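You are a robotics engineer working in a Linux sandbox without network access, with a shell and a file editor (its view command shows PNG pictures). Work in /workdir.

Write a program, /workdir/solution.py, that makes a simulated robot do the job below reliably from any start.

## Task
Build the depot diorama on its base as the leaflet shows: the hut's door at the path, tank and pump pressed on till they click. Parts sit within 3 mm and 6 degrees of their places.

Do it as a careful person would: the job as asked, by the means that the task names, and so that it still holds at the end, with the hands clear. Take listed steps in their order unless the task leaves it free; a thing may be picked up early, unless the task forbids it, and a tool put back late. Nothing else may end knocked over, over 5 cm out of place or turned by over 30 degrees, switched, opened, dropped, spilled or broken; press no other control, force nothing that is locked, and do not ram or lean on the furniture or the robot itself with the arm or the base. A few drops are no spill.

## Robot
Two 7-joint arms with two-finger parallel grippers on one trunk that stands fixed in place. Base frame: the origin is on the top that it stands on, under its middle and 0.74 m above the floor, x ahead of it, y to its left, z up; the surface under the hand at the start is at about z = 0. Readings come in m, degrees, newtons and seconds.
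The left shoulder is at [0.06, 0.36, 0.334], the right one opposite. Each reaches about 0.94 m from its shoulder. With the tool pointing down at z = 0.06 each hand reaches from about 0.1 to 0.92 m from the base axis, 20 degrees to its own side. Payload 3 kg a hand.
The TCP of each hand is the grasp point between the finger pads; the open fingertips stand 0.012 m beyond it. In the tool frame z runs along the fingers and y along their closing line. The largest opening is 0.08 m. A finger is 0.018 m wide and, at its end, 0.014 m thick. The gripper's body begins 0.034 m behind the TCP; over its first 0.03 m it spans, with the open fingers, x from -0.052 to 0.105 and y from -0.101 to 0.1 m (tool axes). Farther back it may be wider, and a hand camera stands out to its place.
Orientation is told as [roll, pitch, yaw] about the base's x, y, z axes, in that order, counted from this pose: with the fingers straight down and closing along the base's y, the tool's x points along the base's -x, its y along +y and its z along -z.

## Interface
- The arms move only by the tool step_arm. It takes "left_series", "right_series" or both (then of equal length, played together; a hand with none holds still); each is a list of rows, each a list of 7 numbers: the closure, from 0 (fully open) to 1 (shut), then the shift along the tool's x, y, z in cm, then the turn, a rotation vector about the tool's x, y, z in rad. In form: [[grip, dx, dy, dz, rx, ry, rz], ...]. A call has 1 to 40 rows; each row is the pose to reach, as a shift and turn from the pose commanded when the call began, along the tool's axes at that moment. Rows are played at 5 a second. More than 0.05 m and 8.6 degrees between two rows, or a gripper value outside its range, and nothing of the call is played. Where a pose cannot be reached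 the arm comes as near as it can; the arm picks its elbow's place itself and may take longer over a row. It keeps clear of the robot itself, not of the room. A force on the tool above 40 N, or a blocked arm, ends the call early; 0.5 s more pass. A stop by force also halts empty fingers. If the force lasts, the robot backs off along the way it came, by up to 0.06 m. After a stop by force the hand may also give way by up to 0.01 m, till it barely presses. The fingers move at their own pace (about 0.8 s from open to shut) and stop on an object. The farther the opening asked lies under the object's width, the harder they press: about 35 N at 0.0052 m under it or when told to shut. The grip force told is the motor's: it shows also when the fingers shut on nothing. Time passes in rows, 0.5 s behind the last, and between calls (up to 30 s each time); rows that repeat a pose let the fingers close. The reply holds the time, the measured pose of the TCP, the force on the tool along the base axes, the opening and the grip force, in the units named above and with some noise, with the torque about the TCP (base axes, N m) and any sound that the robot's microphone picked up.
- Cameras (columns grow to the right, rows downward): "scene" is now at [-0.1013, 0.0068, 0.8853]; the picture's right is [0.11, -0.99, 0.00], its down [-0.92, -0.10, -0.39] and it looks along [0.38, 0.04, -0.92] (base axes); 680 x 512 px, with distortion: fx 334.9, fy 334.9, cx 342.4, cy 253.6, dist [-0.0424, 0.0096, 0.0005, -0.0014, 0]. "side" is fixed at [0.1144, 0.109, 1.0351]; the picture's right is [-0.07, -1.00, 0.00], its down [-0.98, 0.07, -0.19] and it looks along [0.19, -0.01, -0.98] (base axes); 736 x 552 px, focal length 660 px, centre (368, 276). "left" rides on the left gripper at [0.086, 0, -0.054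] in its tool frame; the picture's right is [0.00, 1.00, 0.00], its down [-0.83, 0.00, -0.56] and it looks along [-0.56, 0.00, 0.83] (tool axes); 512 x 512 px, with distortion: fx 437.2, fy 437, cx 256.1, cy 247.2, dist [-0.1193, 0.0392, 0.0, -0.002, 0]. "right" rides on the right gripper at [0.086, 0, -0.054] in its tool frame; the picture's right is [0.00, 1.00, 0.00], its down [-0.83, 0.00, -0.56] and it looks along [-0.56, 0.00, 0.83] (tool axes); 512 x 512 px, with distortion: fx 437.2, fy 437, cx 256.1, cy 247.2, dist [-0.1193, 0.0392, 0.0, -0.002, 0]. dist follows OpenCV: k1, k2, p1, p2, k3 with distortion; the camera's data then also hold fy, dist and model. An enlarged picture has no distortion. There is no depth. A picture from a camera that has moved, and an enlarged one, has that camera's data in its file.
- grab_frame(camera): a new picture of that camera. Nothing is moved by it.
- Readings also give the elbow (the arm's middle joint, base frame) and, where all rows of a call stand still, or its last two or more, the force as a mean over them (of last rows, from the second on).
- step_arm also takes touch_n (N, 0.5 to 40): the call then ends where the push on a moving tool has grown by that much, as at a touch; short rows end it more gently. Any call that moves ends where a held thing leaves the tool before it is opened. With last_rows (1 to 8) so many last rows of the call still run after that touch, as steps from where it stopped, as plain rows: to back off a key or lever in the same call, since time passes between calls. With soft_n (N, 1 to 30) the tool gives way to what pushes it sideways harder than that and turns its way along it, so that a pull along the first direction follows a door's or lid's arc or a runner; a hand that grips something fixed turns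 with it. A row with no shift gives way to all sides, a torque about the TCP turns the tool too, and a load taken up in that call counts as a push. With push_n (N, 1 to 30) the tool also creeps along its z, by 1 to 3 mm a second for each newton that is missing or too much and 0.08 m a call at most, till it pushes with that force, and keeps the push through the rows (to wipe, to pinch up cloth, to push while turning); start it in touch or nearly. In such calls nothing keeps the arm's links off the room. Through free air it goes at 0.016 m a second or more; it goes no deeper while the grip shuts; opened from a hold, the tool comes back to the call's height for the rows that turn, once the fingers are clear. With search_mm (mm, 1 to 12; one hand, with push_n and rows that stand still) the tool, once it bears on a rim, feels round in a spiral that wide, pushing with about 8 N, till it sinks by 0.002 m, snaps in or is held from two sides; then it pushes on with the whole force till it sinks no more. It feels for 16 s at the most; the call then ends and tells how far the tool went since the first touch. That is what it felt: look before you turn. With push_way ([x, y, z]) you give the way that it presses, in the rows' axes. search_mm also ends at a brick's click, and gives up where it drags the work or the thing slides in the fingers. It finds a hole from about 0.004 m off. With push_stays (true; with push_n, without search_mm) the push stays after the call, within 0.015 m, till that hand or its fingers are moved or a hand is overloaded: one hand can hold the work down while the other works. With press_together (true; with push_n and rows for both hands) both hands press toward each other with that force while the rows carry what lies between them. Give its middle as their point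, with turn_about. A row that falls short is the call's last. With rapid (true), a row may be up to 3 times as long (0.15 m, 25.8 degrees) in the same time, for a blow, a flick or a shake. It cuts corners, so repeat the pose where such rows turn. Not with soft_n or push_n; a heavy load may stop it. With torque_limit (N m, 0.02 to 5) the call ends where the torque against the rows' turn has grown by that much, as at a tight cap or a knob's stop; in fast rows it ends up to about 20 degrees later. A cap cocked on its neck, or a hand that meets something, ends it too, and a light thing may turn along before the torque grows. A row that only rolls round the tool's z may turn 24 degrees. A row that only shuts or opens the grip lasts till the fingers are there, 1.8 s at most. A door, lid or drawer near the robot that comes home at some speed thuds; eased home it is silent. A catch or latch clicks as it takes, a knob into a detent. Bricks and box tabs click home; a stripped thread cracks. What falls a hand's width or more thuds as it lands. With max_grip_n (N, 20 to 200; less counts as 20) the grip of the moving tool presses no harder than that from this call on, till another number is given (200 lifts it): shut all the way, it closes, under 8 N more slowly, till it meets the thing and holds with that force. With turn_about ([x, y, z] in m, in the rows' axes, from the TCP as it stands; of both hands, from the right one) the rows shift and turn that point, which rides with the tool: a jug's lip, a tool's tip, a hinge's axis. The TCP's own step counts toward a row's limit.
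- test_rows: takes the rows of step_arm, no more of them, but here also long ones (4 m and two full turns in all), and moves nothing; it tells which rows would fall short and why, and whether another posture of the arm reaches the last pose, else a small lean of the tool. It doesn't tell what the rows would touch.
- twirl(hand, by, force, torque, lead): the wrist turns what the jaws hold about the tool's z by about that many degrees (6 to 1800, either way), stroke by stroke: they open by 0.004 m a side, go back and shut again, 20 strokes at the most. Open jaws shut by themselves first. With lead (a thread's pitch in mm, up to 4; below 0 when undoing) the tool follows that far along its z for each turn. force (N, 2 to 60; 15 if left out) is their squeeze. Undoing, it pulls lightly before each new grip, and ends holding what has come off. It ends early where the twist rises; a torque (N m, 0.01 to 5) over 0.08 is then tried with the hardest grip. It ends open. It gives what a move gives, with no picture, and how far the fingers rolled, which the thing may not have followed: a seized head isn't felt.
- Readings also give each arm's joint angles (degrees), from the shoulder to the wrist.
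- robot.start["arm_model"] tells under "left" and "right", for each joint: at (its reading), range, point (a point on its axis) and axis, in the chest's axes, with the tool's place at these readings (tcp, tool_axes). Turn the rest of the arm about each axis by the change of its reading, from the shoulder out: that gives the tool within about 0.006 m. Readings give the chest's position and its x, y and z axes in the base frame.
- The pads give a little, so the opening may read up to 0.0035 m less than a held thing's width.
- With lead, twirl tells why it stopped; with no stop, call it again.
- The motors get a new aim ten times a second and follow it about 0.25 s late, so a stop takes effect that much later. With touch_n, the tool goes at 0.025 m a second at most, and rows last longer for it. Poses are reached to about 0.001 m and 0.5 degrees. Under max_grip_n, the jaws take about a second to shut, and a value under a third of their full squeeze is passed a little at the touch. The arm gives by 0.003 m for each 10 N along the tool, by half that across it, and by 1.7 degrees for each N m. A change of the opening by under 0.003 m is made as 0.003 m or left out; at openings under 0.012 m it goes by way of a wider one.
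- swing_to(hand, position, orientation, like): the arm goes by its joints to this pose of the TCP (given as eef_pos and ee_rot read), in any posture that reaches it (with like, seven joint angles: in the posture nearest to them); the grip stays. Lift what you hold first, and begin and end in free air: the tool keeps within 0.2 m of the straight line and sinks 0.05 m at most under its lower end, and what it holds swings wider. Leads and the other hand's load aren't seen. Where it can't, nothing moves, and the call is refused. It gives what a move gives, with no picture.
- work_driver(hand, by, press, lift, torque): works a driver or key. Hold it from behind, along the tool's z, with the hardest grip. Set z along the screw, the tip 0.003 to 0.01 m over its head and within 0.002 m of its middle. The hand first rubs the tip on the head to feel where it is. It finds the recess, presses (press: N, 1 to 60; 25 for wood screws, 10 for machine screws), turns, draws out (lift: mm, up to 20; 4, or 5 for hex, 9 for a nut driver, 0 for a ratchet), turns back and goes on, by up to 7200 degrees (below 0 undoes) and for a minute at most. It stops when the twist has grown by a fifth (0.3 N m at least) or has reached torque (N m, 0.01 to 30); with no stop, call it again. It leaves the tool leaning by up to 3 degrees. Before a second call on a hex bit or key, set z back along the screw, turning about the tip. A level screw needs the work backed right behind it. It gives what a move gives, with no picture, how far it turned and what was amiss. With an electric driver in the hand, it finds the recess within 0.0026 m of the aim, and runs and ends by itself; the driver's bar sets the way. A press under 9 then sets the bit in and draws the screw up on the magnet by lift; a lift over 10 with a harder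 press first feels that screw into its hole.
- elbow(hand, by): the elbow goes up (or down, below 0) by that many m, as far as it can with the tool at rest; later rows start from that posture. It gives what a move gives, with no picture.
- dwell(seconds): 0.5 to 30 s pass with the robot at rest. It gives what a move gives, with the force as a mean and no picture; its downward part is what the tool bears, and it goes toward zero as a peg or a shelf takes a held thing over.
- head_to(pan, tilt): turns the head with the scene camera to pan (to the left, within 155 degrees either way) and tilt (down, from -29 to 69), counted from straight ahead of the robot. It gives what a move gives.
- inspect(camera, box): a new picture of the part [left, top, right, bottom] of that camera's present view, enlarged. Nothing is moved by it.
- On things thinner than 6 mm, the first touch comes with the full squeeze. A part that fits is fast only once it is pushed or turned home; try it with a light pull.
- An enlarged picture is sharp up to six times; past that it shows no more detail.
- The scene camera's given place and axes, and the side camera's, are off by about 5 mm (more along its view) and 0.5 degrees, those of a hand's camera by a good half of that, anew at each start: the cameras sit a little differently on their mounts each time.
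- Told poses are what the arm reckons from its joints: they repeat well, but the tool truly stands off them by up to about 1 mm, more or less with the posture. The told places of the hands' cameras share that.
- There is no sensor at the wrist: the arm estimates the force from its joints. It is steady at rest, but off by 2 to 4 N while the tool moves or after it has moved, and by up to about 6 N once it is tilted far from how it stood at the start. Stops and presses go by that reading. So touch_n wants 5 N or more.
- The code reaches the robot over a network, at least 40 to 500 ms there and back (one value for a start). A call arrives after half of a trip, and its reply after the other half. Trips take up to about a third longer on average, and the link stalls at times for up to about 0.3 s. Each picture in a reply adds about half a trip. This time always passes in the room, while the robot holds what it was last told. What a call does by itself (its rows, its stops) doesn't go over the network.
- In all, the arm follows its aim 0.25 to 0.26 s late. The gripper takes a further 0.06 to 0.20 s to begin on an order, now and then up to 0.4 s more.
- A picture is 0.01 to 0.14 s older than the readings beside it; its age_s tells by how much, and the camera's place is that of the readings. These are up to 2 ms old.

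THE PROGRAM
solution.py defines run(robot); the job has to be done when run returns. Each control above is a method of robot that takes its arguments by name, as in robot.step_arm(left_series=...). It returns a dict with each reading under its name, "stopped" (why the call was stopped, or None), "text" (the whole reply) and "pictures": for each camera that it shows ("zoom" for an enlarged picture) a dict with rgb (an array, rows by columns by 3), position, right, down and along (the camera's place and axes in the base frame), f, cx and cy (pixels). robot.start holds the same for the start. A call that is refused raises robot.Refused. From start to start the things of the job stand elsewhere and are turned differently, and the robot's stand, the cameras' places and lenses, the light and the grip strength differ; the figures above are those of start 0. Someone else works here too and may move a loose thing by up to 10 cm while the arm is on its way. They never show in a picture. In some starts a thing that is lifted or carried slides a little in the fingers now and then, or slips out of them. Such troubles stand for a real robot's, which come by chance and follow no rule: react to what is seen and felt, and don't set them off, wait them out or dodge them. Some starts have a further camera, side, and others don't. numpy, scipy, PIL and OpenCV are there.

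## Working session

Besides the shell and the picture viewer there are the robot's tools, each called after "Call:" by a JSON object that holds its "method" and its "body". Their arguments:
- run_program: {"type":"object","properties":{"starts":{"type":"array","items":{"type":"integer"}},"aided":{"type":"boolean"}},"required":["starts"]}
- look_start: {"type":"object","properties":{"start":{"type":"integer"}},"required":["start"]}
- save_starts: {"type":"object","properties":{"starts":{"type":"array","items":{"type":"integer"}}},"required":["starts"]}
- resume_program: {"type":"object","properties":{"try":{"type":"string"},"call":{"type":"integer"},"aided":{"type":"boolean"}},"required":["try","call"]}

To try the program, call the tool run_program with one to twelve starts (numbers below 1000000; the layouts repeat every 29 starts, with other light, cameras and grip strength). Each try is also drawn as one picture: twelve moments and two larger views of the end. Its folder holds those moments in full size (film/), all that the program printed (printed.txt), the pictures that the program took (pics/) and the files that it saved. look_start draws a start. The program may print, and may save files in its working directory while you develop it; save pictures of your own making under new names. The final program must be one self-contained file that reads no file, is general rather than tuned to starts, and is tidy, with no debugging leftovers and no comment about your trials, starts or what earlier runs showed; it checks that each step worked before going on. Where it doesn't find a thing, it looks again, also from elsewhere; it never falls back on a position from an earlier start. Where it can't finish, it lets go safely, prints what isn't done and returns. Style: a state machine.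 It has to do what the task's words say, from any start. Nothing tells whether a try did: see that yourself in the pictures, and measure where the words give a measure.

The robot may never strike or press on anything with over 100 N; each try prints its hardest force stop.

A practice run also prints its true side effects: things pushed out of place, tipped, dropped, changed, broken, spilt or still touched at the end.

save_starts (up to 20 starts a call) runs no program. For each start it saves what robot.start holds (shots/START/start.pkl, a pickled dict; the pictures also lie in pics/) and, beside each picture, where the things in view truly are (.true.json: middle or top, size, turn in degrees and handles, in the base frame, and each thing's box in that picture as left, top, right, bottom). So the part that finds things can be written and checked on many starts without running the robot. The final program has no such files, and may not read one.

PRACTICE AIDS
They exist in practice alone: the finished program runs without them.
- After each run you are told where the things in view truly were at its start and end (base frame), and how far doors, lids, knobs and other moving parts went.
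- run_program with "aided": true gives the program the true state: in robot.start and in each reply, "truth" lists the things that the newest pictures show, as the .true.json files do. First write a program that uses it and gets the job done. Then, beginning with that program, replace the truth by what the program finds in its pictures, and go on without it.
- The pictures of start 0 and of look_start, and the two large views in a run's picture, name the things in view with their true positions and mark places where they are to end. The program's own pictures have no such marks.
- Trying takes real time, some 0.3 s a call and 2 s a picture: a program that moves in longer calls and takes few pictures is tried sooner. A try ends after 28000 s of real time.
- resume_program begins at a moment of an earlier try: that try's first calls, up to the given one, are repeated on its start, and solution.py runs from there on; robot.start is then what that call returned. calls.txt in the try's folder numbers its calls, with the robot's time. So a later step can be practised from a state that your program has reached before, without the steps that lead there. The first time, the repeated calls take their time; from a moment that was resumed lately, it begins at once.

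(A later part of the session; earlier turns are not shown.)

```bash
cd /workdir; cat src/i_plan.py
```

```text
# ------------------------------------------------- grips and how to use them

NEVER = np.inf
# Where a part can be gripped: point (mm), closing line, width (mm), and the costs to seat it and to offer it so.
HOLDS = {
    **{kind: [((0, 0, 42), Y, 5, 0, NEVER), ((0, 0, 49), Y, 5, 0.4, NEVER), ((half - 18, 0, 46), Y, 5, 1.5, NEVER),
              ((half - 8, 0, 40), Y, 5, NEVER, 0), ((half - 11, 0, 28), Z, 56, NEVER, 1)]
       for kind, half in zip(WALLS, (47, 31, 47))},
    'base': [((HUT[0] + 50, HUT[1] - 34, 56), line, 14, 0, NEVER) for line in (X, Y)],
    'roof': [((0, 0, 40), Y, 22, 0, NEVER), ((0, 0, 45), X, 22, 0.2, NEVER), ((0, 0, 49.5), X, 22, 1, NEVER),
             ((0, 0, -2), Y, 61, NEVER, 1)],
    'pipe': [((0, 0, 23), Y, 10, 0, NEVER), ((0, 0, 20), Y, 10, 0.1, NEVER), ((0, 0, 17), Y, 10, 0.3, NEVER),
             ((0, 0, 11), Y, 10, NEVER, 0), ((0, 0, 4), Y, 10, NEVER, 1), ((0, 0, 35), Y, 16.4, 0.7, NEVER),
             ((0, 0, 20.5), Z, 41, NEVER, NEVER)],
    'trestle': [((0, 0, 78), Y, 46, 0, NEVER), ((13, 0, 79), Y, 46, 0.5, NEVER), ((17, 0, 55), Y, 39.8, 3, 1),
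                ((17, 0, 35), Y, 39.8, NEVER, 0), ((17, 0, 12), Y, 39.8, NEVER, 0.3)],
    'tank': [((0, 0, 21), Y, 45, 0, NEVER), ((0, 0, 31), Y, 46, 0.6, NEVER), ((0, 0, 6), Y, 45, NEVER, 0)],
    'pump': [((0, 0, 21), Y, 17.3, 0, NEVER), ((0, 0, 15), Y, 17.3, 0.3, 0), ((0, 0, 31), Y, 18.8, 0.3, NEVER),
             ((0, 0, 37), Y, 18.8, 0.8, NEVER), ((0, 0, 46), Y, 15.6, NEVER, NEVER), ((0, 0, 3), Y, 20.4, NEVER, 0.5),
             ((0, 0, 25.5), Z, 51, NEVER, NEVER)],
    'tree': [((0, 0, 99.5), Y, 21.6, 0, 0.5), ((0, 0, 27), Y, 9.8, 1, 0), ((0, 0, 12), Y, 9.8, NEVER, 0.5)],
    'pole': [((0, 0, 119), Y, 7, 0, NEVER), ((0, 0, 100), Y, 7.2, 0.5, NEVER), ((0, 0, 70), Y, 7.4, 0.3, 0)],
    'fence': [((0, 0, 37), Y, 4.8, 0, NEVER), ((0, 0, 42), Y, 4.8, 0.3, NEVER), ((12, 0, 38), Y, 4.8, 0.5, NEVER),
              ((28, 0, 40), Y, 6, 1.5, 0), ((0, 0, 38), X, 74, 2, 0.5)],
}
STEADY = ('roof', 'tank', 'pump', 'trestle')
# The ways in which a part may be put down to be gripped anew, with their costs.
RESTS = {kind: [(*lies[0], 1)] * (kind not in ('roof', 'tank')) + [(Y, 0, 0 if kind in STEADY else 10)]
         for kind, lies in LIES.items()}
FINGERTIP = np.array([(side * x, 0, z) for side in (-1, 1) for x, z in ((9, -6), (9, 9), (6.5, 12.3))]) * MM
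TIP_LENGTH = FINGERTIP[:, 2].max()
MEETING, ALOFT = (0.38, 0, 0.3), 0.2
FAIR_COST, MOST_COST = 4.5, 22
ELBOW_ROOM = 0.2
CAUTIONS = (1, 0.75, 0.5)


def symmetries(kind, step):
    return np.array([turn(Z, yaw) for yaw in range(0, 360, 360 // FOLDS[kind] if FOLDS[kind] else step)])


def lean_cost(tools):
    """A cost for tools that lean; near the table also for a slanting closing line and a camera that hangs low."""
    lean = np.degrees(np.arccos(np.clip(-tools[..., 2, 2], -1, 1)))
    roll = np.degrees(np.arcsin(np.minimum(np.abs(tools[..., 2, 1]), 1)))
    lowest = (tools[..., 2, :3] @ HAND_CORNERS.T).min(-1) + tools[..., 2, 3]
    low = lean / 90 + (lean / 60) ** 3 + (roll / 14) ** 2 + 0.6 * np.maximum(-tools[..., 2, 0], 0)
    return np.where(tools[..., 2, 3] > ALOFT, np.where(lean > 115, np.inf, (lean / 90) ** 2),
                    np.where((lean > 82) | (roll > 33) | (lowest < 4 * MM), np.inf, low))


def breadth(skin, margin, behind):
    """How wide points in the tool's frame are, where they lie between the pads or so far behind them."""
    x, y, z = np.abs(skin[:, 0]), np.abs(skin[:, 1]), skin[:, 2]
    return 2 * y[(x < 9 * MM + margin) & (y < 0.055) & (z < 12 * MM + margin) & (z > -6 * MM - behind)].max(initial=0)


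class Grip:
    """The tool's pose on a part, the width between its pads, and the width that its fingers have to pass."""

    def __init__(self, solid, pose):
        skin = apply(inverse(pose), solid.skin)
        self.pose, self.width, self.girth = pose, breadth(skin, 0, 0), breadth(skin, 3 * MM, 1)
        shanks = hand_boxes(self.width, self.width)[[-5, -4, -2, -1]]
        self.possible = self.girth < FULL_OPENING - 4 * MM and box_gap(HAND_BOXES, skin) > 3 * MM and box_gap(shanks, skin) > 0


class Stop:
    """The hand where it takes or leaves a part, with its postures there, backed off empty, and lifted with the part."""

    def __init__(self, tool, opening, postures, cost):
        self.tool, self.opening, self.cost = tool, opening, cost
        self.posture, self.empty, self.laden = postures


class Move:
    """One hand takes a part and brings it to a goal: its seat, the other hand, or a rest on the table."""

    def __init__(self, purpose, hand, grip, take, leave, goal, cost):
        self.purpose, self.hand, self.grip, self.cost = purpose, hand, grip, cost
        self.take, self.leave, self.goal = take, leave, goal


class Goals:
    """Poses that a part may be brought to for one purpose, their costs, and from how high it is lowered there."""

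    def __init__(self, purpose, lift, choices):
        self.purpose, self.lift = purpose, lift
        self.costs = np.array([cost for cost, _ in choices], float)
        self.poses = np.reshape([pose for _, pose in choices], (-1, 4, 4))

    def strike(self, pose):
        self.costs[np.all(self.poses == pose, (1, 2))] = np.inf


class Planner:
    """Chooses the hand and the grip that bring a part to its seat, by way of a rest if need be."""

    def __init__(self, rig, room, part, step, barred, offer=None, ignored=(), caution=1.0):
        """barred lists (hand, tool) that have failed; offer is the move by which a hand holds the part out.

        caution scales the margins that the arm and the hand keep.
        """
        self.rig, self.room, self.part, self.step, self.barred, self.caution = rig, room, part, step, barred, caution
        self.rooms, self.stops = {}, {}
        if offer is None:
            self.obstacles = Obstacles(room, (part, *ignored))
            self.spaces = {hand: Space(rig, hand, self.obstacles, PARK[other(hand)]) for hand in HANDS}
        else:
            self.obstacles = Obstacles(room, (part,), [apply(offer.leave.tool, hand_skin(offer.grip.width, offer.leave.opening))])
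            self.spaces = {other(offer.hand): Space(rig, other(offer.hand), self.obstacles, offer.leave.posture)}

    def grips(self, pose, goals):
        """(least cost of the move, cost, the part's pose once gripped, tool on it, width) for a part that lies so."""
        kind, found = self.part.kind, []
        poses = pose @ symmetries(kind, 15)
        lying = abs(pose[2, 2]) < 0.5 and pose[2, 3] < ALOFT
        if lying and not FOLDS[kind]:
            poses = poses @ turn(Z, np.degrees(np.arctan2(pose[2, 1], pose[2, 0])))
        pliant = (lying and not FOLDS[kind]) or (kind == 'roof' and not self.part.held)
        for point, line, width, to_seat, to_offer in HOLDS[kind]:
            cost = {'seat': to_seat, 'offer': to_offer, 'rest': min(to_seat, to_offer, 2)}[goals.purpose]
            point, along = np.multiply(point, MM), X if line is Z else -Z
            square = frame(np.c_[np.cross(line, along), line, along])
            gripped, extras = self.squeezed(poses, point, line) if pliant else (poses, 0)
            flips = () if cost is NEVER else (0, 180) if point[0] or line is Z else (0,)
            tilts = [0] if line is Z and not FOLDS[kind] else np.arange(-180, 180, 7.5)
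            for tilt, flip in itertools.product(tilts, flips):
                grip = shift(*point) @ turn(line, tilt) @ square @ turn(Z, flip) @ shift(z=-3 * MM)
                costs = cost + extras + lean_cost(gripped @ grip)
                later = (lean_cost(goals.poses @ grip) + goals.costs).min(initial=np.inf)
                found += [(c + later, c, p, grip, width * MM) for c, p in zip(costs, gripped) if c + later < np.inf]
        return sorted(found, key=lambda option: option[0])

    def rough_grips(self, pose):
        """Like grips, but across the part's middle from any side: such a grip only serves to shift it."""
        solid, found = self.part.solid, []
        middle, tilts = shift(*apply(pose, solid.centre)), (-26, -20, -12, 0, 12, 24, 35, 44)
        for yaw, aside, tilt in itertools.product(range(0, 360, 10), range(-10, 11, 5), tilts):
            tool = middle @ turn(Z, yaw) @ frame(DOWN, aside * MM * X) @ turn(Y, tilt) @ shift(z=-3 * MM)
            grip = Grip(solid, inverse(pose) @ tool)
            cost = lean_cost(tool) + (grip.girth - grip.width) / (2 * MM) + abs(aside) / 10
            found += [(cost, cost, pose, grip.pose, grip.width)] * bool(grip.width > 4 * MM)
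        return sorted(found, key=lambda option: option[0])

    def squeezed(self, poses, point, line):
        """The poses into which closing fingers can turn a part that lies loose, and their costs."""
        axis, pivot = poses[0, :3, 2], apply(poses[0], point)
        if line is Z:
            return about(pivot, swing_onto(axis, axis * [1, 1, 0])) @ poses, 5 * abs(axis[2])
        skews = np.array([0, -12, 12, -24, 24, -36, 36])
        costs = (skews / 16) ** 2 + np.abs(skews) * self.part.solid.radius
        return np.vstack([about(pivot, turn(Z, skew)) @ poses for skew in skews]), np.repeat(costs, len(poses))

    def off_floor(self, tool, width):
        """A tool slid up along its pads till the fingertips clear the floor, or None if they would miss the part."""
        tips = apply(tool, np.vstack([FINGERTIP + (0, side * (width / 2 + y), 0) for side in (-1, 1) for y in (0, 0.018)]))
        up = unit(Z - tool[2, 1] * tool[:3, 1])
        rise = max((self.room.level(tips) + 1.3 * MM - tips[:, 2]).max(), 0) / up[2]
        overlap = ((FINGERTIP - 3 * MM * Z) @ tool[:3, :3].T @ -up).max() - rise
        return shift(*up * rise) @ tool if overlap > 0.8 * MM else None

    def hand_room(self, tool, grip, lift):
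        """The opening with which the hand fits in at a pose, and a cost for the tightness; or None."""
        corners, least = apply(tool, HAND_CORNERS), 4 * MM * self.caution
        body = min((corners[:, 2] - self.room.level(corners)).min(), self.obstacles.to_wall(corners).min())
        if body < least:
            return None
        near = self.obstacles.near(apply(tool, -0.07 * Z), 0.17)
        near = apply(inverse(tool), near[near[:, 2] > self.room.level(tool[:3, 3]) + 0.8 * MM])
        swept = np.array([[0, 0, -BACK_OFF], [0, 0, 0]])
        for share in (0, 0.5, 1) if tool[2, 2] > -0.99 else (0,):
            body = body > least and min(body, box_gap(HAND_BOXES + swept, near - tool[2, :3] * lift * share))
        for play in (6 * MM, 4 * MM, 2.5 * MM, 1.3 * MM) if body > least else ():
            opening = min(grip.girth + 2 * play, FULL_OPENING)
            fingers = hand_boxes(grip.width, opening)[len(HAND_BOXES):] + swept
            if box_gap(fingers, near, 3 * MM) > min(0.6 * play, 2 * MM) * self.caution:
                return opening, 120 * max(0.016 - body, 0) + max(3 * MM / play - 0.7, 0)
        return None

    def stop(self, hand, tool, grip, lift):
        """How a hand would stand at a pose, or None if it can't."""
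        key, lift = (tool.round(4).tobytes(), self.caution), lift - LIFT * (1 - self.caution)
        if np.linalg.norm(apply(tool, -TOOL_LENGTH * Z) - self.rig.arms[hand].shoulder) > 0.8:
            return None
        if key not in self.rooms:
            self.rooms[key] = self.hand_room(tool, grip, lift)
        if (hand, key) not in self.stops:
            self.stops[hand, key] = self.rooms[key] and self.stand(hand, tool, lift, *self.rooms[key])
        return self.stops[hand, key]

    def stand(self, hand, tool, lift, opening, tightness):
        """The stop at a pose in the easiest posture from which the arm can back off and lift, or None."""
        space, shares = self.spaces[hand], np.linspace(0.25, 1, 4)
        failures = sum(h == hand and np.all(np.less(gap(t, tool), (0.008, 12))) for h, t in self.barred)
        for posture, cost in list(zip(*space.postures(tool, least=0.012 * self.caution)))[:12:int(3 * self.caution)]:
            empty = space.arm.follow(posture, [tool @ shift(z=-BACK_OFF * share) for share in shares])
            laden = space.arm.follow(posture, [shift(z=lift * share) @ tool for share in shares])
            if empty is not None and laden is not None and space.gaps(np.r_[empty, laden])[0].min() > 0.012 * self.caution:
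                cost += tightness + 2 * failures + 6 * max(0.2 - space.arm.spare(np.r_[empty, laden]).min(), 0)
                return Stop(tool, opening, (posture, empty[-1], laden[-1]), cost)
        return None

    def best_leave(self, hand, grip, goals, bound=np.inf):
        """(cost, stop, goal) of the cheapest of the goals that a hand can reach with a grip."""
        best = bound, None, None
        tools = goals.poses @ grip.pose
        costs = lean_cost(tools) + goals.costs
        for k in np.argsort(costs, kind='stable')[:40]:
            stop = self.stop(hand, tools[k], grip, goals.lift) if costs[k] + 0.25 < best[0] else None
            if stop and costs[k] + stop.cost < best[0]:
                best = costs[k] + stop.cost, stop, goals.poses[k]
        return best

    def best_move(self, pose, goals, bound, hands=HANDS):
        """The cheapest move of the part from a pose to one of the goals, or None if none is under the bound."""
        best, options = None, self.rough_grips(pose) if goals.purpose == 'shift' else self.grips(pose, goals)
        for least, cost, gripped, grip, width in options[:1500]:
            if least + 0.6 >= bound:
                break
            tool = self.off_floor(gripped @ grip, width)
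            grip = None if tool is None else Grip(self.part.solid, inverse(gripped) @ tool)
            if grip is None or not grip.possible or abs(grip.width - width) > max(1.3 * MM, 3 * SLACK[self.part.kind]):
                continue
            before = Grip(self.part.solid, inverse(pose) @ tool)
            before.width = grip.width
            for hand in sorted(self.spaces.keys() & hands):
                take = self.stop(hand, tool, before, LIFT)
                if take and least + take.cost + 0.25 < bound:
                    more, leave, goal = self.best_leave(hand, grip, goals, bound - cost - take.cost)
                    if leave:
                        bound = cost + take.cost + more
                        best = Move(goals.purpose, hand, grip, take, leave, goal, bound)
        return best

    def open_places(self, *shunned):
        """(cost, place, level) of open places on the table or a board, away from shunned points."""
        solid, middle = self.part.solid, self.room.base.centre[1]
        spots = lattice((0.12, middle - 0.55), (0.56, middle + 0.45), 0.02).reshape(-1, 2) @ np.eye(2, 3)
        levels = self.room.level(spots[:, None] + lathe([(solid.radius + 0.015, 0)], sides=8))
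        tall = self.obstacles.points[self.obstacles.points[:, 2] > 0.011]
        room = cKDTree(tall[:, :2]).query(spots[:, :2])[0]
        reaches = np.array([np.linalg.norm((spots - s.arm.shoulder)[:, :2], axis=1) for s in self.spaces.values()])
        costs = 20 * np.maximum(0.13 - room, 0) + 6 * np.maximum(np.abs(reaches - 0.48) - 0.14, 0).sum(0)
        costs[(np.ptp(levels, axis=1) > 0) | (room < 0.7 * solid.radius + 0.015)] = np.inf
        for point in shunned:
            costs[np.linalg.norm(spots - point, axis=1) < ELBOW_ROOM] = np.inf
        for _ in range(4):
            k = costs.argmin()
            if costs[k] < np.inf:
                yield costs[k], spots[k], levels[k, 0]
            costs[np.linalg.norm(spots - spots[k], axis=1) < 0.12] = np.inf

    def rests(self, *shunned):
        """The part lying or standing in an open place."""
        kind = self.part.kind
        ways = [(cost, turn(Z, yaw) @ turn(axis, angle) @ roll) for axis, angle, cost in RESTS[kind]
                for roll in (symmetries(kind, 90) if angle else [np.eye(4)]) for yaw in range(0, 360, 45)]
        return Goals('rest', LIFT, [(cost + more, set_on(self.part.solid, way, place, level))
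                                    for cost, place, level in self.open_places(*shunned) for more, way in ways])

    def shifts(self, pose):
        """The part in an open place, tilted as in a pose."""
        attitude = frame(pose[:3, :3])
        return Goals('shift', LIFT, [(cost, set_on(self.part.solid, turn(Z, yaw) @ attitude, place, level + MM))
                                     for cost, place, level in self.open_places() for yaw in range(0, 360, 45)])

    def seats(self):
        """The part on its seat in each turn that looks alike, and short of it for a grip that leaves no room."""
        seat, depth = self.room.named(self.step.support).pose @ self.step.seat, self.step.depth
        return Goals('seat', depth + LIFT, [(cost, shift(z=depth * short) @ seat @ copy)
                                            for short, cost in ((0, 0), (0.25, 2), (0.5, 3))
                                            for copy in symmetries(self.part.kind, 30)])

    def offers(self, giver):
        """The part in the air between the arms, with its top toward the hand that is to take it."""
        lean = X if giver == 'left' else -X
        return Goals('offer', LIFT, [((tilt / 90) ** 2, shift(*MEETING) @ turn(lean, tilt) @ turn(Z, yaw) @ shift(*-self.part.solid.centre))
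                                     for tilt in (15, 45, 75) for yaw in range(0, 360, 90 if FOLDS[self.part.kind] else 45)])

    def takeover(self, offer, bound):
        """The cheapest move by which the other hand seats a part that is held out, or None."""
        after = Planner(self.rig, self.room, self.part, self.step, self.barred, offer, caution=self.caution)
        return after.best_move(offer.goal, self.seats(), bound)

    def handover(self, pose, bound):
        """The cheapest move that holds the part out so that the other hand can seat it, or None."""
        best = None
        for giver in HANDS:
            offers, taker = self.offers(giver), self.rig.arms[other(giver)]
            near = np.linalg.norm(self.seats().poses[0, :2, 3] - taker.shoulder[:2]) < 0.85
            for _ in range(3 * near):
                move = self.best_move(pose, offers, bound - 1, [giver])
                if move is None:
                    break
                then = self.takeover(move, bound - move.cost)
                if then:
                    move.cost += then.cost
                    best, bound = move, move.cost
                    break
                offers.strike(move.goal)
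        return best

    def onward(self, pose, bound):
        """The move that seats the part from a pose, or hands it over if that is easier; or None."""
        direct = self.best_move(pose, self.seats(), min(bound, 3 * FAIR_COST))
        if len(self.spaces) < 2 or (direct and direct.cost < FAIR_COST):
            return direct
        return self.handover(pose, direct.cost if direct else bound) or direct

    def by_way_of(self, goals, rival=None):
        """A move to one of the goals from which the part goes on more easily than by a rival move, else that one."""
        fallback, bound = rival, rival.cost if rival else MOST_COST + FAIR_COST
        for _ in range(4):
            move = self.best_move(self.part.pose, goals, bound - FAIR_COST)
            if move is None or self.onward(move.goal, bound - move.cost):
                return move or fallback
            fallback = fallback or move
            goals.strike(move.goal)
        return fallback

    def plan(self):
        """The next move for the part, or None."""
        best = self.onward(self.part.pose, MOST_COST)
        if len(self.spaces) < 2 or (best and best.cost < 2 * FAIR_COST):
            return best
        return self.by_way_of(self.rests(), best)

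    def shifting(self):
        """The move that takes the part as it lies to an open place, or None."""
        return self.by_way_of(self.shifts(self.part.pose))

    def clearing(self):
        """A loose neighbour that keeps the hands from the part, and the move that stands it aside; or None."""
        for thing in self.room.parts:
            near = thing.found and np.linalg.norm(thing.centre - self.part.centre) < ELBOW_ROOM
            if not near or thing is self.part or thing.built or thing.kind not in STEADY:
                continue
            if Planner(self.rig, self.room, self.part, self.step, self.barred, None, [thing], self.caution).plan():
                mover = Planner(self.rig, self.room, thing, self.step, self.barred, caution=self.caution)
                rests = mover.rests(self.part.centre)
                rests.costs += 5 * (rests.poses[:, 2, 2] < 0.9)
                move = mover.best_move(thing.pose, rests, MOST_COST)
                if move:
                    return thing, move
        return None

    def delivery(self, planned, grip):
        """The move for a part as it truly sits in the hand: as planned if it can be, else the next best; or None."""
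        hand = planned.hand
        kept, offers = lambda: Goals(planned.purpose, LIFT, [(0, planned.goal)]), lambda: self.offers(hand)
        choices = {'seat': (self.seats, offers), 'offer': (offers,), None: ()}.get(planned.purpose, (kept,))
        choices += (self.rests, lambda: self.shifts(frame(DOWN) @ inverse(grip.pose)))
        for make, caution in itertools.product(choices, CAUTIONS):
            goals, self.caution = make(), caution
            goals.costs += 1.5 * np.any(goals.poses != planned.goal, (1, 2))
            for _ in range(6):
                cost, leave, goal = self.best_leave(hand, grip, goals)
                move = Move(goals.purpose, hand, grip, planned.take, leave, goal, cost)
                if leave and (goals.purpose != 'offer' or self.takeover(move, MOST_COST)):
                    return move
                goals.strike(goal)
        return None

    def pressing(self):
        """The move that sets shut fingertips on top of the part, or None."""
        top = shift(z=self.part.solid.high[2] + TIP_LENGTH) @ frame(DOWN)
        grip, place = Grip(self.part.solid, top), apply(self.part.pose, top[:3, 3] - TIP_LENGTH * Z)
        upright = shift(*place - self.part.solid.high[2] * Z)
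        goals = Goals('press', LIFT, [(abs(lean) / 5, about(place, turn(Z, yaw) @ turn(Y, lean)) @ upright)
                                      for yaw in range(0, 360, 30) for lean in (0, 15, 30)])
        moves = [Move('press', hand, grip, None, leave, goal, cost)
                 for hand in HANDS for cost, leave, goal in [self.best_leave(hand, grip, goals)] if leave]
        return min(moves, key=lambda move: move.cost, default=None)
```

```bash
cd /workdir; cat src/f_search.py src/g_room.py
```

```text
# ------------------------------------------------ finding things in pictures

FLOORS = [MATERIALS.index(m) for m in ('table', 'board', 'ground', 'grass', 'stone')]
SCREENS = [MATERIALS.index(m) for m in ('robot', 'rubber', 'paper', 'figure')]
STRANGE = 9.0


class Balls:
    """An arm as a body that hides things."""

    def __init__(self, centres, radii):
        self.centres, self.radii = centres, radii

    def cast(self, origin, rays):
        to = self.centres - origin
        along = rays @ to.T
        hit = ((to * to).sum(1) - along ** 2 < self.radii ** 2) & (along > 0)
        ray = np.flatnonzero(hit.any(1))
        depth = np.where(hit[ray], along[ray], np.inf).min(1)
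        return ray, depth, np.full(len(ray), MATERIALS.index('robot')), np.tile(Z, (len(ray), 1))


def lattice(low, high, step):
    return np.stack(np.meshgrid(*(np.arange(a, b, step) for a, b in zip(low, high))), -1)


def best_of(scored, count):
    return sorted(scored, key=lambda entry: -entry[0])[:count]


def colour_gain(view, bodies):
    """The gain that gives the floors in a view their true colours, or None if it shows too little of them."""
    pixels = lattice((8, 8), view.size - 8, view.size[0] / 28).reshape(-1, 2)
    body, _, material, normal = trace(bodies + view.screens, view.eye, view.rays(pixels))
    floor = (body >= 0) & np.isin(material, FLOORS[:3]) & (normal[:, 2] > 0.9)
    columns, rows = pixels[floor].astype(int).T
    gains = np.log(ALBEDO[material[floor]] / (cv2.blur(view.rgb, (5, 5))[rows, columns] + 0.5))
    level = gains.mean(1, keepdims=True)
    likely = (np.abs(gains - level).max(1) < 0.2) & (np.abs(level[:, 0]) < 1)
    gains, spread = gains[likely], ((gains - level) / 0.04 + level / 0.35)[likely]
    alike = np.linalg.norm(spread[:, None] - spread, axis=-1) < 1
    if len(gains) < 25 or alike.sum(1).max() < 25:
        return None
    return np.exp(np.median(gains[alike[alike.sum(1).argmax()]], axis=0))


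def resting_turns(kind, leaning):
    """For each way that a thing can rest, or else lean, the orientations to try; and the degrees between them."""
    if kind == 'leaflet':
        return [[turn(Z, -90 + yaw) for yaw in (0, -10, 10, -20, 20, -30, 30)]], 10
    step, folds = 10 if kind in FIXTURES else 15, FOLDS[kind] or 360
    lies = [turn(*lie) for lie in LIES.get(kind, ())]
    if leaning:
        lies = [turn(X, tilt) @ turn(Z, roll) for tilt in np.linspace(0, 180, 9 if FOLDS[kind] else 13)[1:]
                for roll in np.arange(0, 360 / folds, 22.5 / max(np.sin(np.radians(tilt)), 0.1))]
    upright = [turn(Z, yaw) for yaw in range(0, 360 // folds, step)]
    return [upright] + [[turn(Z, yaw) @ lie for yaw in range(0, 360, step)] for lie in lies], step


def set_on(solid, rotation, place, level):
    """The pose of a body so turned, with its centre over a place and its lowest point on a level."""
    centre = apply(rotation, solid.centre)
    return shift(*(place[:2] - centre[:2]), level - apply(rotation, solid.outer)[:, 2].min()) @ rotation


class Sketch:
    """A view in coarse cells, set against what the known bodies would show there."""

    def __init__(self, view, bodies, cell):
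        self.view = view
        across = view.size[0] * view.pixel_size(view.on_level(view.size / 2, 0))
        self.stride = view.size[0] / np.clip(across / cell, 100, 260)
        self.shape = tuple((view.size / self.stride).astype(int)[::-1])
        small = cv2.resize(view.image, None, fx=1 / self.stride, fy=1 / self.stride, interpolation=cv2.INTER_AREA)
        self.tones = tone(small[:self.shape[0], :self.shape[1]]).reshape(-1, 3)
        self.rays = view.rays(self.pixels(lattice((0, 0), self.shape[::-1], 1).reshape(-1, 2)))
        self.depth, self.level = np.full(len(self.rays), np.inf), np.zeros(len(self.rays))
        self.misfit, self.hidden = np.zeros(len(self.rays)), np.ones(len(self.rays), bool)
        self.likeness = {}
        self.add(bodies + view.screens)

    @property
    def strange(self):
        return ((self.misfit >= STRANGE) & ~self.hidden).reshape(self.shape)

    def pixels(self, cells):
        return (cells + 0.5) * self.stride - 0.5

    def add(self, bodies):
        _, depth, material, normal = trace(bodies, self.view.eye, self.rays)
        new = depth < self.depth
        self.depth[new], self.hidden[new] = depth[new], np.isin(material[new], SCREENS)
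        self.misfit[new] = np.minimum(unlike(self.tones[new], shaded(material[new], normal[new])), STRANGE)
        floor = new & np.isin(material, FLOORS)
        self.level[floor] = self.view.eye[2] + depth[floor] * self.rays[floor, 2]

    def evidence(self, material):
        """For each cell, how much better (to 1) or worse (to -1) this material would explain it."""
        if material not in self.likeness:
            self.likeness[material] = np.minimum.reduce(
                [unlike(self.tones, tone(light * ALBEDO[material])) for light in (0.62, 1)]).clip(0, 1.3 * STRANGE)
        better = (self.misfit - self.likeness[material]) / (self.misfit + self.likeness[material] + 1)
        return np.where(self.hidden, 0, better).reshape(self.shape).astype(np.float32)

    def span(self, length):
        """A length on the table in the view's middle, as an odd number of cells."""
        return int(length / self.view.pixel_size(self.view.on_level(self.view.size / 2, 0)) / self.stride) | 1

    def clutter(self):
        """Cells in strange patches that are larger than any part."""
        def disc(size):
            return cv2.getStructuringElement(cv2.MORPH_ELLIPSE, (self.span(size),) * 2)

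        odd = ((self.misfit > STRANGE / 3) & ~self.hidden).reshape(self.shape)
        patches = cv2.morphologyEx(odd.astype(np.uint8), cv2.MORPH_CLOSE, disc(0.02))
        core = cv2.blur(patches.astype(np.float32), (self.span(0.13),) * 2, borderType=cv2.BORDER_REPLICATE) > 0.75
        return (cv2.dilate(core.astype(np.uint8), disc(0.1)) & patches).astype(bool)

    def stencil(self, solid, pose):
        """Cells spread over a body's picture, their materials, the cells of a rim round it, and each one's area."""
        corners = (self.view.project(apply(pose, solid.outer)) + 0.5) / self.stride - 0.5
        step = np.sqrt(np.prod(np.ptp(corners, axis=0)) / 500)
        near = int(1.2 / step) + 1
        cells = lattice(corners.min(0) - (near + 2) * step, corners.max(0) + (near + 2) * step, step)
        body, _, material, _ = trace([(solid, pose)], self.view.eye, self.view.rays(self.pixels(cells)).reshape(-1, 3))
        away = cv2.distanceTransform((body < 0).reshape(cells.shape[:2]).astype(np.uint8), cv2.DIST_L2, 3)
        return cells[away == 0], material[body == 0], cells[(away > near) & (away <= near + 2)], step ** 2

    def slide(self, solid, pose, maps, reach):
        """The best of the places within reach (m) of a pose: its evidence in m2 and as a share, and the pose."""
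        cells, material, rim, area = self.stencil(solid, pose)
        centre = apply(pose, solid.centre)
        moves = np.c_[lattice((-5, -5), (6, 6), 1).reshape(-1, 2) * reach / 5, np.zeros(121)]
        slid = np.r_[cells, rim] + (self.view.project(centre + moves) - self.view.project(centre))[:, None] / self.stride
        slid = np.clip(slid.round().astype(int) + 1, 0, np.add(self.shape[::-1], 1))
        scores = maps[np.r_[material, np.full(len(rim), -1)], slid[..., 1], slid[..., 0]].sum(1)
        best = scores.argmax()
        return (scores[best] * area * (self.stride * self.view.pixel_size(centre)) ** 2,
                scores[best] / max(len(cells), 1), shift(*moves[best]) @ pose)

    def likely_cells(self, kind, rotations, maps, most):
        """Cells that have a thing's colours around them, and little else that is strange."""
        def around(cells, size):
            return cv2.blur(cells.astype(np.float32), (size | 1,) * 2, borderType=cv2.BORDER_CONSTANT)

        solid = LOOKS[kind]
        width, middle = self.span(1.6 * solid.radius), self.view.on_level(self.view.size / 2, 0)
        votes, promise = np.clip(3 * maps[:, 1:-1, 1:-1] - 0.6, 0, 1), np.zeros(self.shape)
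        for rotation in rotations:
            _, materials, _, area = self.stencil(solid, set_on(solid, rotation, middle, 0))
            shares = np.sqrt(np.bincount(materials) * area) / width
            promise = np.maximum(promise, sum(np.tanh(around(votes[m], width) / shares[m] ** 2) * shares[m] / shares.sum()
                                              for m in set(materials)))
        promise *= (1 - around(self.strange & (votes.max(0) == 0), 2 * width)) ** 2
        if kind not in FIXTURES:
            promise *= 1 - 0.75 * around(self.clutter(), width)
        promise = around(promise, width // 2)
        for _ in range(most):
            row, column = np.unravel_index(promise.argmax(), self.shape)
            if promise[row, column] < 0.05:
                return
            cv2.circle(promise, (int(column), int(row)), int(0.8 * width), 0, -1)
            yield row, column

    def candidates(self, kind, leaning):
        """Poses in which a thing would explain strange cells; the best first."""
        solid, (turns, step) = LOOKS[kind], resting_turns(kind, leaning)
        maps = np.zeros((len(MATERIALS) + 1, *np.add(self.shape, 2)), np.float32)
        for material in set(solid.materials):
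            maps[material, 1:-1, 1:-1] = self.evidence(material)
        if kind not in FIXTURES:
            maps[-1] = -maps.max(0)
        found = []
        for row, column in self.likely_cells(kind, [lie[0] for lie in turns], maps, 3 if leaning else 5):
            level, here = self.level.reshape(self.shape)[row, column], []
            for lie in turns:
                height = apply(set_on(solid, lie[0], Z, level), solid.centre)[2]
                place = self.view.on_level(self.pixels(np.array([column, row])), height)
                tries = [self.slide(solid, set_on(solid, rotation, place, level), maps, 0.55 * solid.radius)
                         for rotation in lie]
                for _, share, pose in best_of(tries, 2):
                    turned = [about(apply(pose, solid.centre), turn(Z, step * k / 3)) @ pose for k in (-1, 0, 1)]
                    if share > 0:
                        here += best_of([self.slide(solid, p, maps, 0.1 * solid.radius) for p in turned], 1)
            found += best_of(here, 5 if leaning else 3)
        return [pose for _, share, pose in best_of(found, 8) if share > 0.1]
# --------------------------------------------------------- what stands where

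PARTS = ('window wall', 'end wall', 'end wall', 'door wall', 'roof', 'tank', 'tree', 'trestle', 'pump', 'pipe',
         'pole', 'fence', 'fence')
FLAT = WALLS + ('fence',)
SLACK = {**dict.fromkeys(SOLIDS, 0.3 * MM), **dict.fromkeys(WALLS + ('base',), 0.0), 'tree': MM, 'leaflet': MM}
# Poses that a fit doesn't find by itself: a lean in a holder, and a shift by which edges fall on one another.
LEANS = [turn(X, angle) for angle in (-6, 6)]
VARIANTS = {**dict.fromkeys(WALLS + ('pole',), LEANS), 'fence': LEANS + [shift(x=x * MM) for x in (-7, -3.5, 3.5, 7)]}
KIT_RADIUS, ROLL_RADIUS = 0.62, 0.45
TABLE_MIDDLE = np.array([0.35, 0.2, 0])
SHARP = 3.5 * MM


class Thing:
    """A thing of the job where it was last seen; blur (m) is how far off that may be.

    It is known while it stays where it has been seen from near by; its haunt is the last such pose.
    """

    def __init__(self, kind):
        self.kind, self.solid = kind, SOLIDS[kind]
        self.host, self.local, self.blur = None, None, 1.0
        self.seen = self.known = self.held = self.built = False
        self.mirages, self.haunt = [], None

    @property
    def pose(self):
        return self.local if self.host is None else self.host.pose @ self.local

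    @property
    def centre(self):
        return apply(self.pose, self.solid.centre)

    @property
    def found(self):
        return self.seen and (self.host is None or self.host.found)

    def rides(self, thing):
        return self.host is not None and (self.host is thing or self.host.rides(thing))

    def put(self, pose, blur, host=None):
        self.local = pose if host is None else inverse(host.pose) @ pose
        self.host, self.blur, self.seen = host, blur, True
        if blur <= SHARP:
            self.known, self.haunt = True, pose

    def covers(self, points):
        """Which points lie over this fixture."""
        return np.all(np.abs(apply(inverse(self.pose), points)[..., :2]) < self.solid.high[:2], -1)


def view_error(view, point):
    """How far a view may misplace what it shows at a point."""
    return 0.5 * MM + np.linalg.norm(point - view.eye) * (0.007 if view.camera.name in HANDS else 0.014)


def flat_on_table(pose):
    return shift(z=-pose[2, 3]) @ about(pose[:3, 3], swing_onto(pose[:3, 2], Z)) @ pose


def shown_share(solid, pose, eye, around, view=None):
    """How much of a body is in sight from an eye, and within a view's frame."""
    points = apply(pose, solid.skin[::len(solid.skin) // 80 + 1])
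    free = trace(around, eye, unit(points - eye))[1] > np.linalg.norm(points - eye, axis=1) - 4 * MM
    return (free if view is None else free & view.shows(points)).mean()


def broadside(solid, pose, eye):
    """How large a body looks from an eye, as a share of how large it can look."""
    areas = np.linalg.inv(np.cov(solid.skin[::10].T))
    sight = unit(apply(inverse(pose), eye) - solid.centre)
    return np.sqrt(sight @ areas @ sight / np.linalg.eigvalsh(areas)[-1])


class Room:
    """The things of the job, kept up to date by each new view."""

    def __init__(self, arms):
        self.stands = np.vstack([STAND + arm.shoulder * [1, 1, 0] for arm in arms.values()])
        self.things = [Thing(kind) for kind in FIXTURES + PARTS]
        self.heaps = np.zeros((0, 3))

    @property
    def base(self):
        return self.things[0]

    @property
    def floors(self):
        return self.things[:3]

    @property
    def parts(self):
        return self.things[len(FIXTURES):]

    def loose(self, kind):
        """The part of a kind that is to be built in next: of two, the one that is harder to reach."""
        return min((t for t in self.parts if t.kind == kind and not t.built),
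                   key=lambda t: cdist([t.centre], self.stands).min() if t.found else np.inf)

    def imagined(self, base_pose, steps):
        """The room as it would be with the base in a pose and these steps done."""
        room = copy.deepcopy(self, {id(solid): solid for solid in SOLIDS.values()})
        room.base.put(base_pose, MM)
        for step in steps:
            part = room.loose(step.kind)
            part.put(room.named(step.support).pose @ step.seat, MM)
            part.built = True
        return room

    def named(self, kind):
        return next(t for t in self.things if t.kind == kind)

    def missing(self):
        return [t for t in self.things if not t.seen and not t.held]

    def bodies(self, *but):
        return [(TABLE, np.eye(4))] + [(t.solid, t.pose) for t in self.things if t.found and t not in but]

    def wall(self):
        """A frame on the wall behind the kit, with y into it. The leaflet's back is at it, and the boards face it."""
        leaflet, boards = self.named('leaflet'), self.floors[1:]
        if leaflet.local is None:
            return shift(x=0.66) @ turn(Z, -90)
        ahead = sum(t.pose[:3, 1] * np.sign(t.pose[0, 1]) for t in (leaflet, *boards) if t.local is not None)
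        return shift(*apply(leaflet.pose, leaflet.solid.high[1] * Y)) @ swing_onto(Y, ahead * [1, 1, 0])

    def level(self, points):
        """The height of the table, board or base under points."""
        return np.max([np.zeros(np.shape(points)[:-1])]
                      + [t.covers(points) * (GROUND if t is self.base else BOARD_TOP) * MM
                         for t in self.floors if t.seen], axis=0)

    def levelled(self, thing, pose, within=4):
        """A pose tipped by up to so many degrees till the thing stands or lies flat on one floor; or None."""
        ups = pose[:3, :3] @ np.transpose([Z, Y, -Y] if thing.kind in FLAT else [Z])
        up = ups[:, ups[2].argmax()]
        pose = about(apply(pose, thing.solid.centre), swing_onto(up, Z)) @ pose
        points = apply(pose, thing.solid.outer)
        feet = self.level(points[points[:, 2] < points[:, 2].min() + MM])
        return pose if thing.kind in FIXTURES or (angle_between(up, Z) < within and not np.ptp(feet)) else None

    def settled(self, thing, pose, eye):
        """A pose slid along the line of sight till it rests on its floor."""
        flat = self.levelled(thing, pose)
        pose = pose if flat is None else flat
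        points, centre = apply(pose, thing.solid.outer), apply(pose, thing.solid.centre)
        rise = (self.level(points) * (thing.kind not in FIXTURES) - points[:, 2]).max()
        return shift(*(centre - eye) * rise / min(centre[2] - eye[2], -0.03)) @ pose

    def measure(self, thing, view, start, blur, solid=None):
        """Fits a resting thing in a view, from a pose that may be off by blur."""
        def fitted(pose):
            height, tilt = (1.5, 4) if self.levelled(thing, pose) is None else (0.4, error / 20 if fixture else 1)
            prior = leeway(blur / MM, max(height, error / 3), tilt, np.degrees(blur / solid.radius) + 3 * (not fixture))
            resting = self.settled(thing, pose, view.eye)
            return fit_pose(solid, pose, [view], around, 1.5 * blur, prior, resting, slack=SLACK[thing.kind])

        solid, error, fixture = solid or thing.solid, view_error(view, start[:3, 3]) / MM, thing.kind in FIXTURES
        riders = [t for t in self.things if t.rides(thing) and t.seen and not t.held]
        around = self.bodies(thing, *riders) + [(t.solid, start @ inverse(thing.pose) @ t.pose) for t in riders]
        fits = [fitted(start @ variant) for variant in (np.eye(4), *VARIANTS.get(thing.kind, ()))]
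        best = max(fits, key=lambda fit: fit.quality)
        return best if best.beats(fits[0], 0.4) else fits[0]

    def accept(self, thing, pose, view):
        """Takes a pose that was seen in a view for a thing's own."""
        blur, first = view_error(view, pose[:3, 3]), thing.local is None
        if blur > SHARP:
            pose = self.settled(thing, pose, view.eye)
        on_base = self.base.seen and thing.kind not in FIXTURES and self.base.covers(pose[:3, 3])
        thing.put(pose, blur, self.base if on_base else None)
        for kind, x, y in HOLDERS.get(thing.kind, ()) if first else ():
            for part in [t for t in self.parts if t.kind == kind and t.local is None][:1]:
                part.put(pose @ shift(x * MM, y * MM, BOARD_TOP * MM), 4 * MM, thing)

    def review(self, view):
        """Checks things against a view: corrects those that are there, and strikes those that are gone."""
        gain = colour_gain(view, self.bodies())
        if gain is not None:
            view.camera.gain = gain
            view.balance(gain)
        for thing in self.things:
            if not thing.found or thing.held or thing.built:
                continue
            fixture, error = thing.kind in FIXTURES, view_error(view, thing.centre)
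            if not fixture and (view.camera.name not in HANDS or thing.solid.radius < 22 * view.pixel_size(thing.centre)):
                continue
            share = shown_share(thing.solid, thing.pose, view.eye, self.bodies(thing) + view.screens, view)
            if share < (0.2 if fixture else 0.4):
                continue
            fit = self.measure(thing, view, thing.pose, thing.blur + error + MM)
            if fit.quality > 0.5:
                if thing is self.base and fit.quality > 0.6 and share > 0.35:
                    fit = self.calibrate(view, fit)
                if error < 2.5 * thing.blur:
                    self.accept(thing, fit.pose, view)
            elif share > 0.55 and not (thing.known and fit.quality > (0.2 if error > SHARP else 0.4)):
                if thing.blur > 2 * error and not thing.known:
                    self.refute(thing)
                thing.seen = thing.known = False

    def refute(self, thing):
        """Takes back a sighting from afar, and what was inferred from it."""
        thing.mirages.append(thing.centre)
        for doubtful in [t for t in self.things if t is thing or (t.rides(thing) and thing.haunt is None)]:
            doubtful.host, doubtful.local, doubtful.seen = None, doubtful.haunt, False

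    def calibrate(self, view, fit):
        """Corrects a camera's mount by the base, which lies flat on the table."""
        before = view.pose
        view.camera.learn(view, self.base.solid, fit, flat_on_table(fit.pose), leeway(500, 0.6, 0.1, 90))
        fit.pose = view.pose @ inverse(before) @ fit.pose
        return fit

    def vacant(self, thing, pose):
        """Whether no other thing is known to be where a part would be in a pose."""
        centre, skin = apply(pose, thing.solid.centre), apply(pose, thing.solid.skin[::len(thing.solid.skin) // 80 + 1])
        others = [t for t in self.things if t.found and t is not thing and thing.kind not in FIXTURES]
        return not any((t.kind not in FIXTURES and np.linalg.norm(t.centre - centre) < 0.012)
                       or (t.solid.distance(apply(inverse(t.pose), skin)) < -3 * MM).mean() > 0.15 for t in others)

    def beyond(self, thing, points):
        """How far points lie outside the region where a thing can be."""
        circles = [(self.base.centre, KIT_RADIUS) if self.base.local is not None else (TABLE_MIDDLE, 0.9)]
        circles += [(thing.haunt[:3, 3], ROLL_RADIUS)] if thing.haunt is not None else []
        return np.min([np.linalg.norm(points[..., :2] - centre[:2], axis=-1) - radius for centre, radius in circles], 0)

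    def search(self, view, things, leaning=False):
        """Looks for missing things in a view, as they rest on a floor or else as they lean on something."""
        sketch = Sketch(view, self.bodies(), 2.5 * MM) if things else None
        for thing in things:
            fixture, best = thing.kind in FIXTURES, Fit(None)
            solid = LOOKS[thing.kind] if thing.kind in HOLDERS and thing.local is None else None
            for pose in [] if thing.seen else sketch.candidates(thing.kind, leaning):
                centre = apply(pose, thing.solid.centre)
                refuted = view_error(view, centre) > SHARP and any(np.linalg.norm(centre - m) < 0.03 for m in thing.mirages)
                tiny = thing.solid.radius < 19 * view.pixel_size(centre)
                if refuted or tiny or best.quality > 0.85 or self.beyond(thing, centre) > 0:
                    continue
                fit = self.measure(thing, view, pose, 4 * MM + 0.03 * thing.solid.radius, solid)
                if leaning and fit.quality > 0.25:
                    fit = self.measure(thing, view, fit.pose, 3 * MM)
                if fit.quality > best.quality and self.vacant(thing, fit.pose):
                    screens = view.screens + ([] if fixture else self.bodies())
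                    best = fit if shown_share(thing.solid, fit.pose, view.eye, screens, view) > 0.3 else best
            if best.quality > (0.56 if fixture or thing.kind == 'tank' else 0.64):
                self.accept(thing, best.pose, view)
                sketch.add([(t.solid, t.pose) for t in self.things if thing in (t, t.host)])

    def follow(self, support, views, reach):
        """Measures the base anew in views from near by, and a part on it that is to bear another."""
        base = self.base
        fit = fit_pose(base.solid, base.pose, views, self.bodies(base), reach, leeway(2, 0.6, 0.15, 0.5),
                       flat_on_table(base.pose), count=500)
        if fit.quality > 0.5:
            base.put(fit.pose, MM)
        elif fit.quality < 0.25 and fit.points > 60:
            base.seen = False
        if support is not base and base.seen:
            fit = fit_pose(support.solid, support.pose, views, self.bodies(support), reach, leeway(1, 0.3, 0.1, 1),
                           slack=SLACK[support.kind])
            if fit.quality > 0.5:
                support.put(fit.pose, MM, base)

    def seated(self, part, step, views):
        """Fits a part that should stand in its seat, or in the way to it. The first view shows its support."""
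        support = self.named(step.support)
        self.follow(support, views[:1], 3 * MM)
        seat = min(support.pose @ step.seat @ symmetries(part.kind, 15), key=lambda pose: gap(pose, part.pose)[1])
        fits = [fit_pose(part.solid, start, views, self.bodies(part), 3 * MM, leeway(0.6, free, 1, 1.5),
                         slack=SLACK[part.kind])
                for start, free in ((seat, 1), (shift(z=part.pose[2, 3] - seat[2, 3]) @ seat, 4))]
        fit = fits[int(fits[1].quality > fits[0].quality + 0.03)]
        if fit.quality > 0.45:
            part.put(fit.pose, MM, support)
        return fit

    def lose(self, part, pose):
        """Notes that a part has fallen from a pose."""
        centre = apply(pose, part.solid.centre)
        part.put(set_on(part.solid, frame(pose[:3, :3]), centre, self.level(centre)), SHARP)
        part.held = part.seen = part.known = False

    def note_clutter(self, view):
        """Takes large strange patches for heaps that grow toward their middles."""
        sketch = Sketch(view, self.bodies(), 6 * MM)
        clutter = sketch.clutter()
        inward = cv2.distanceTransform(clutter.astype(np.uint8), cv2.DIST_L2, 3)[clutter] / sketch.span(1.0)
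        points = view.on_level(sketch.pixels(np.argwhere(clutter)[:, ::-1]), 0.01)
        points[:, 2] = np.minimum(0.012 + 0.45 * inward, 0.08)
        self.heaps = np.vstack([self.heaps, points])
```

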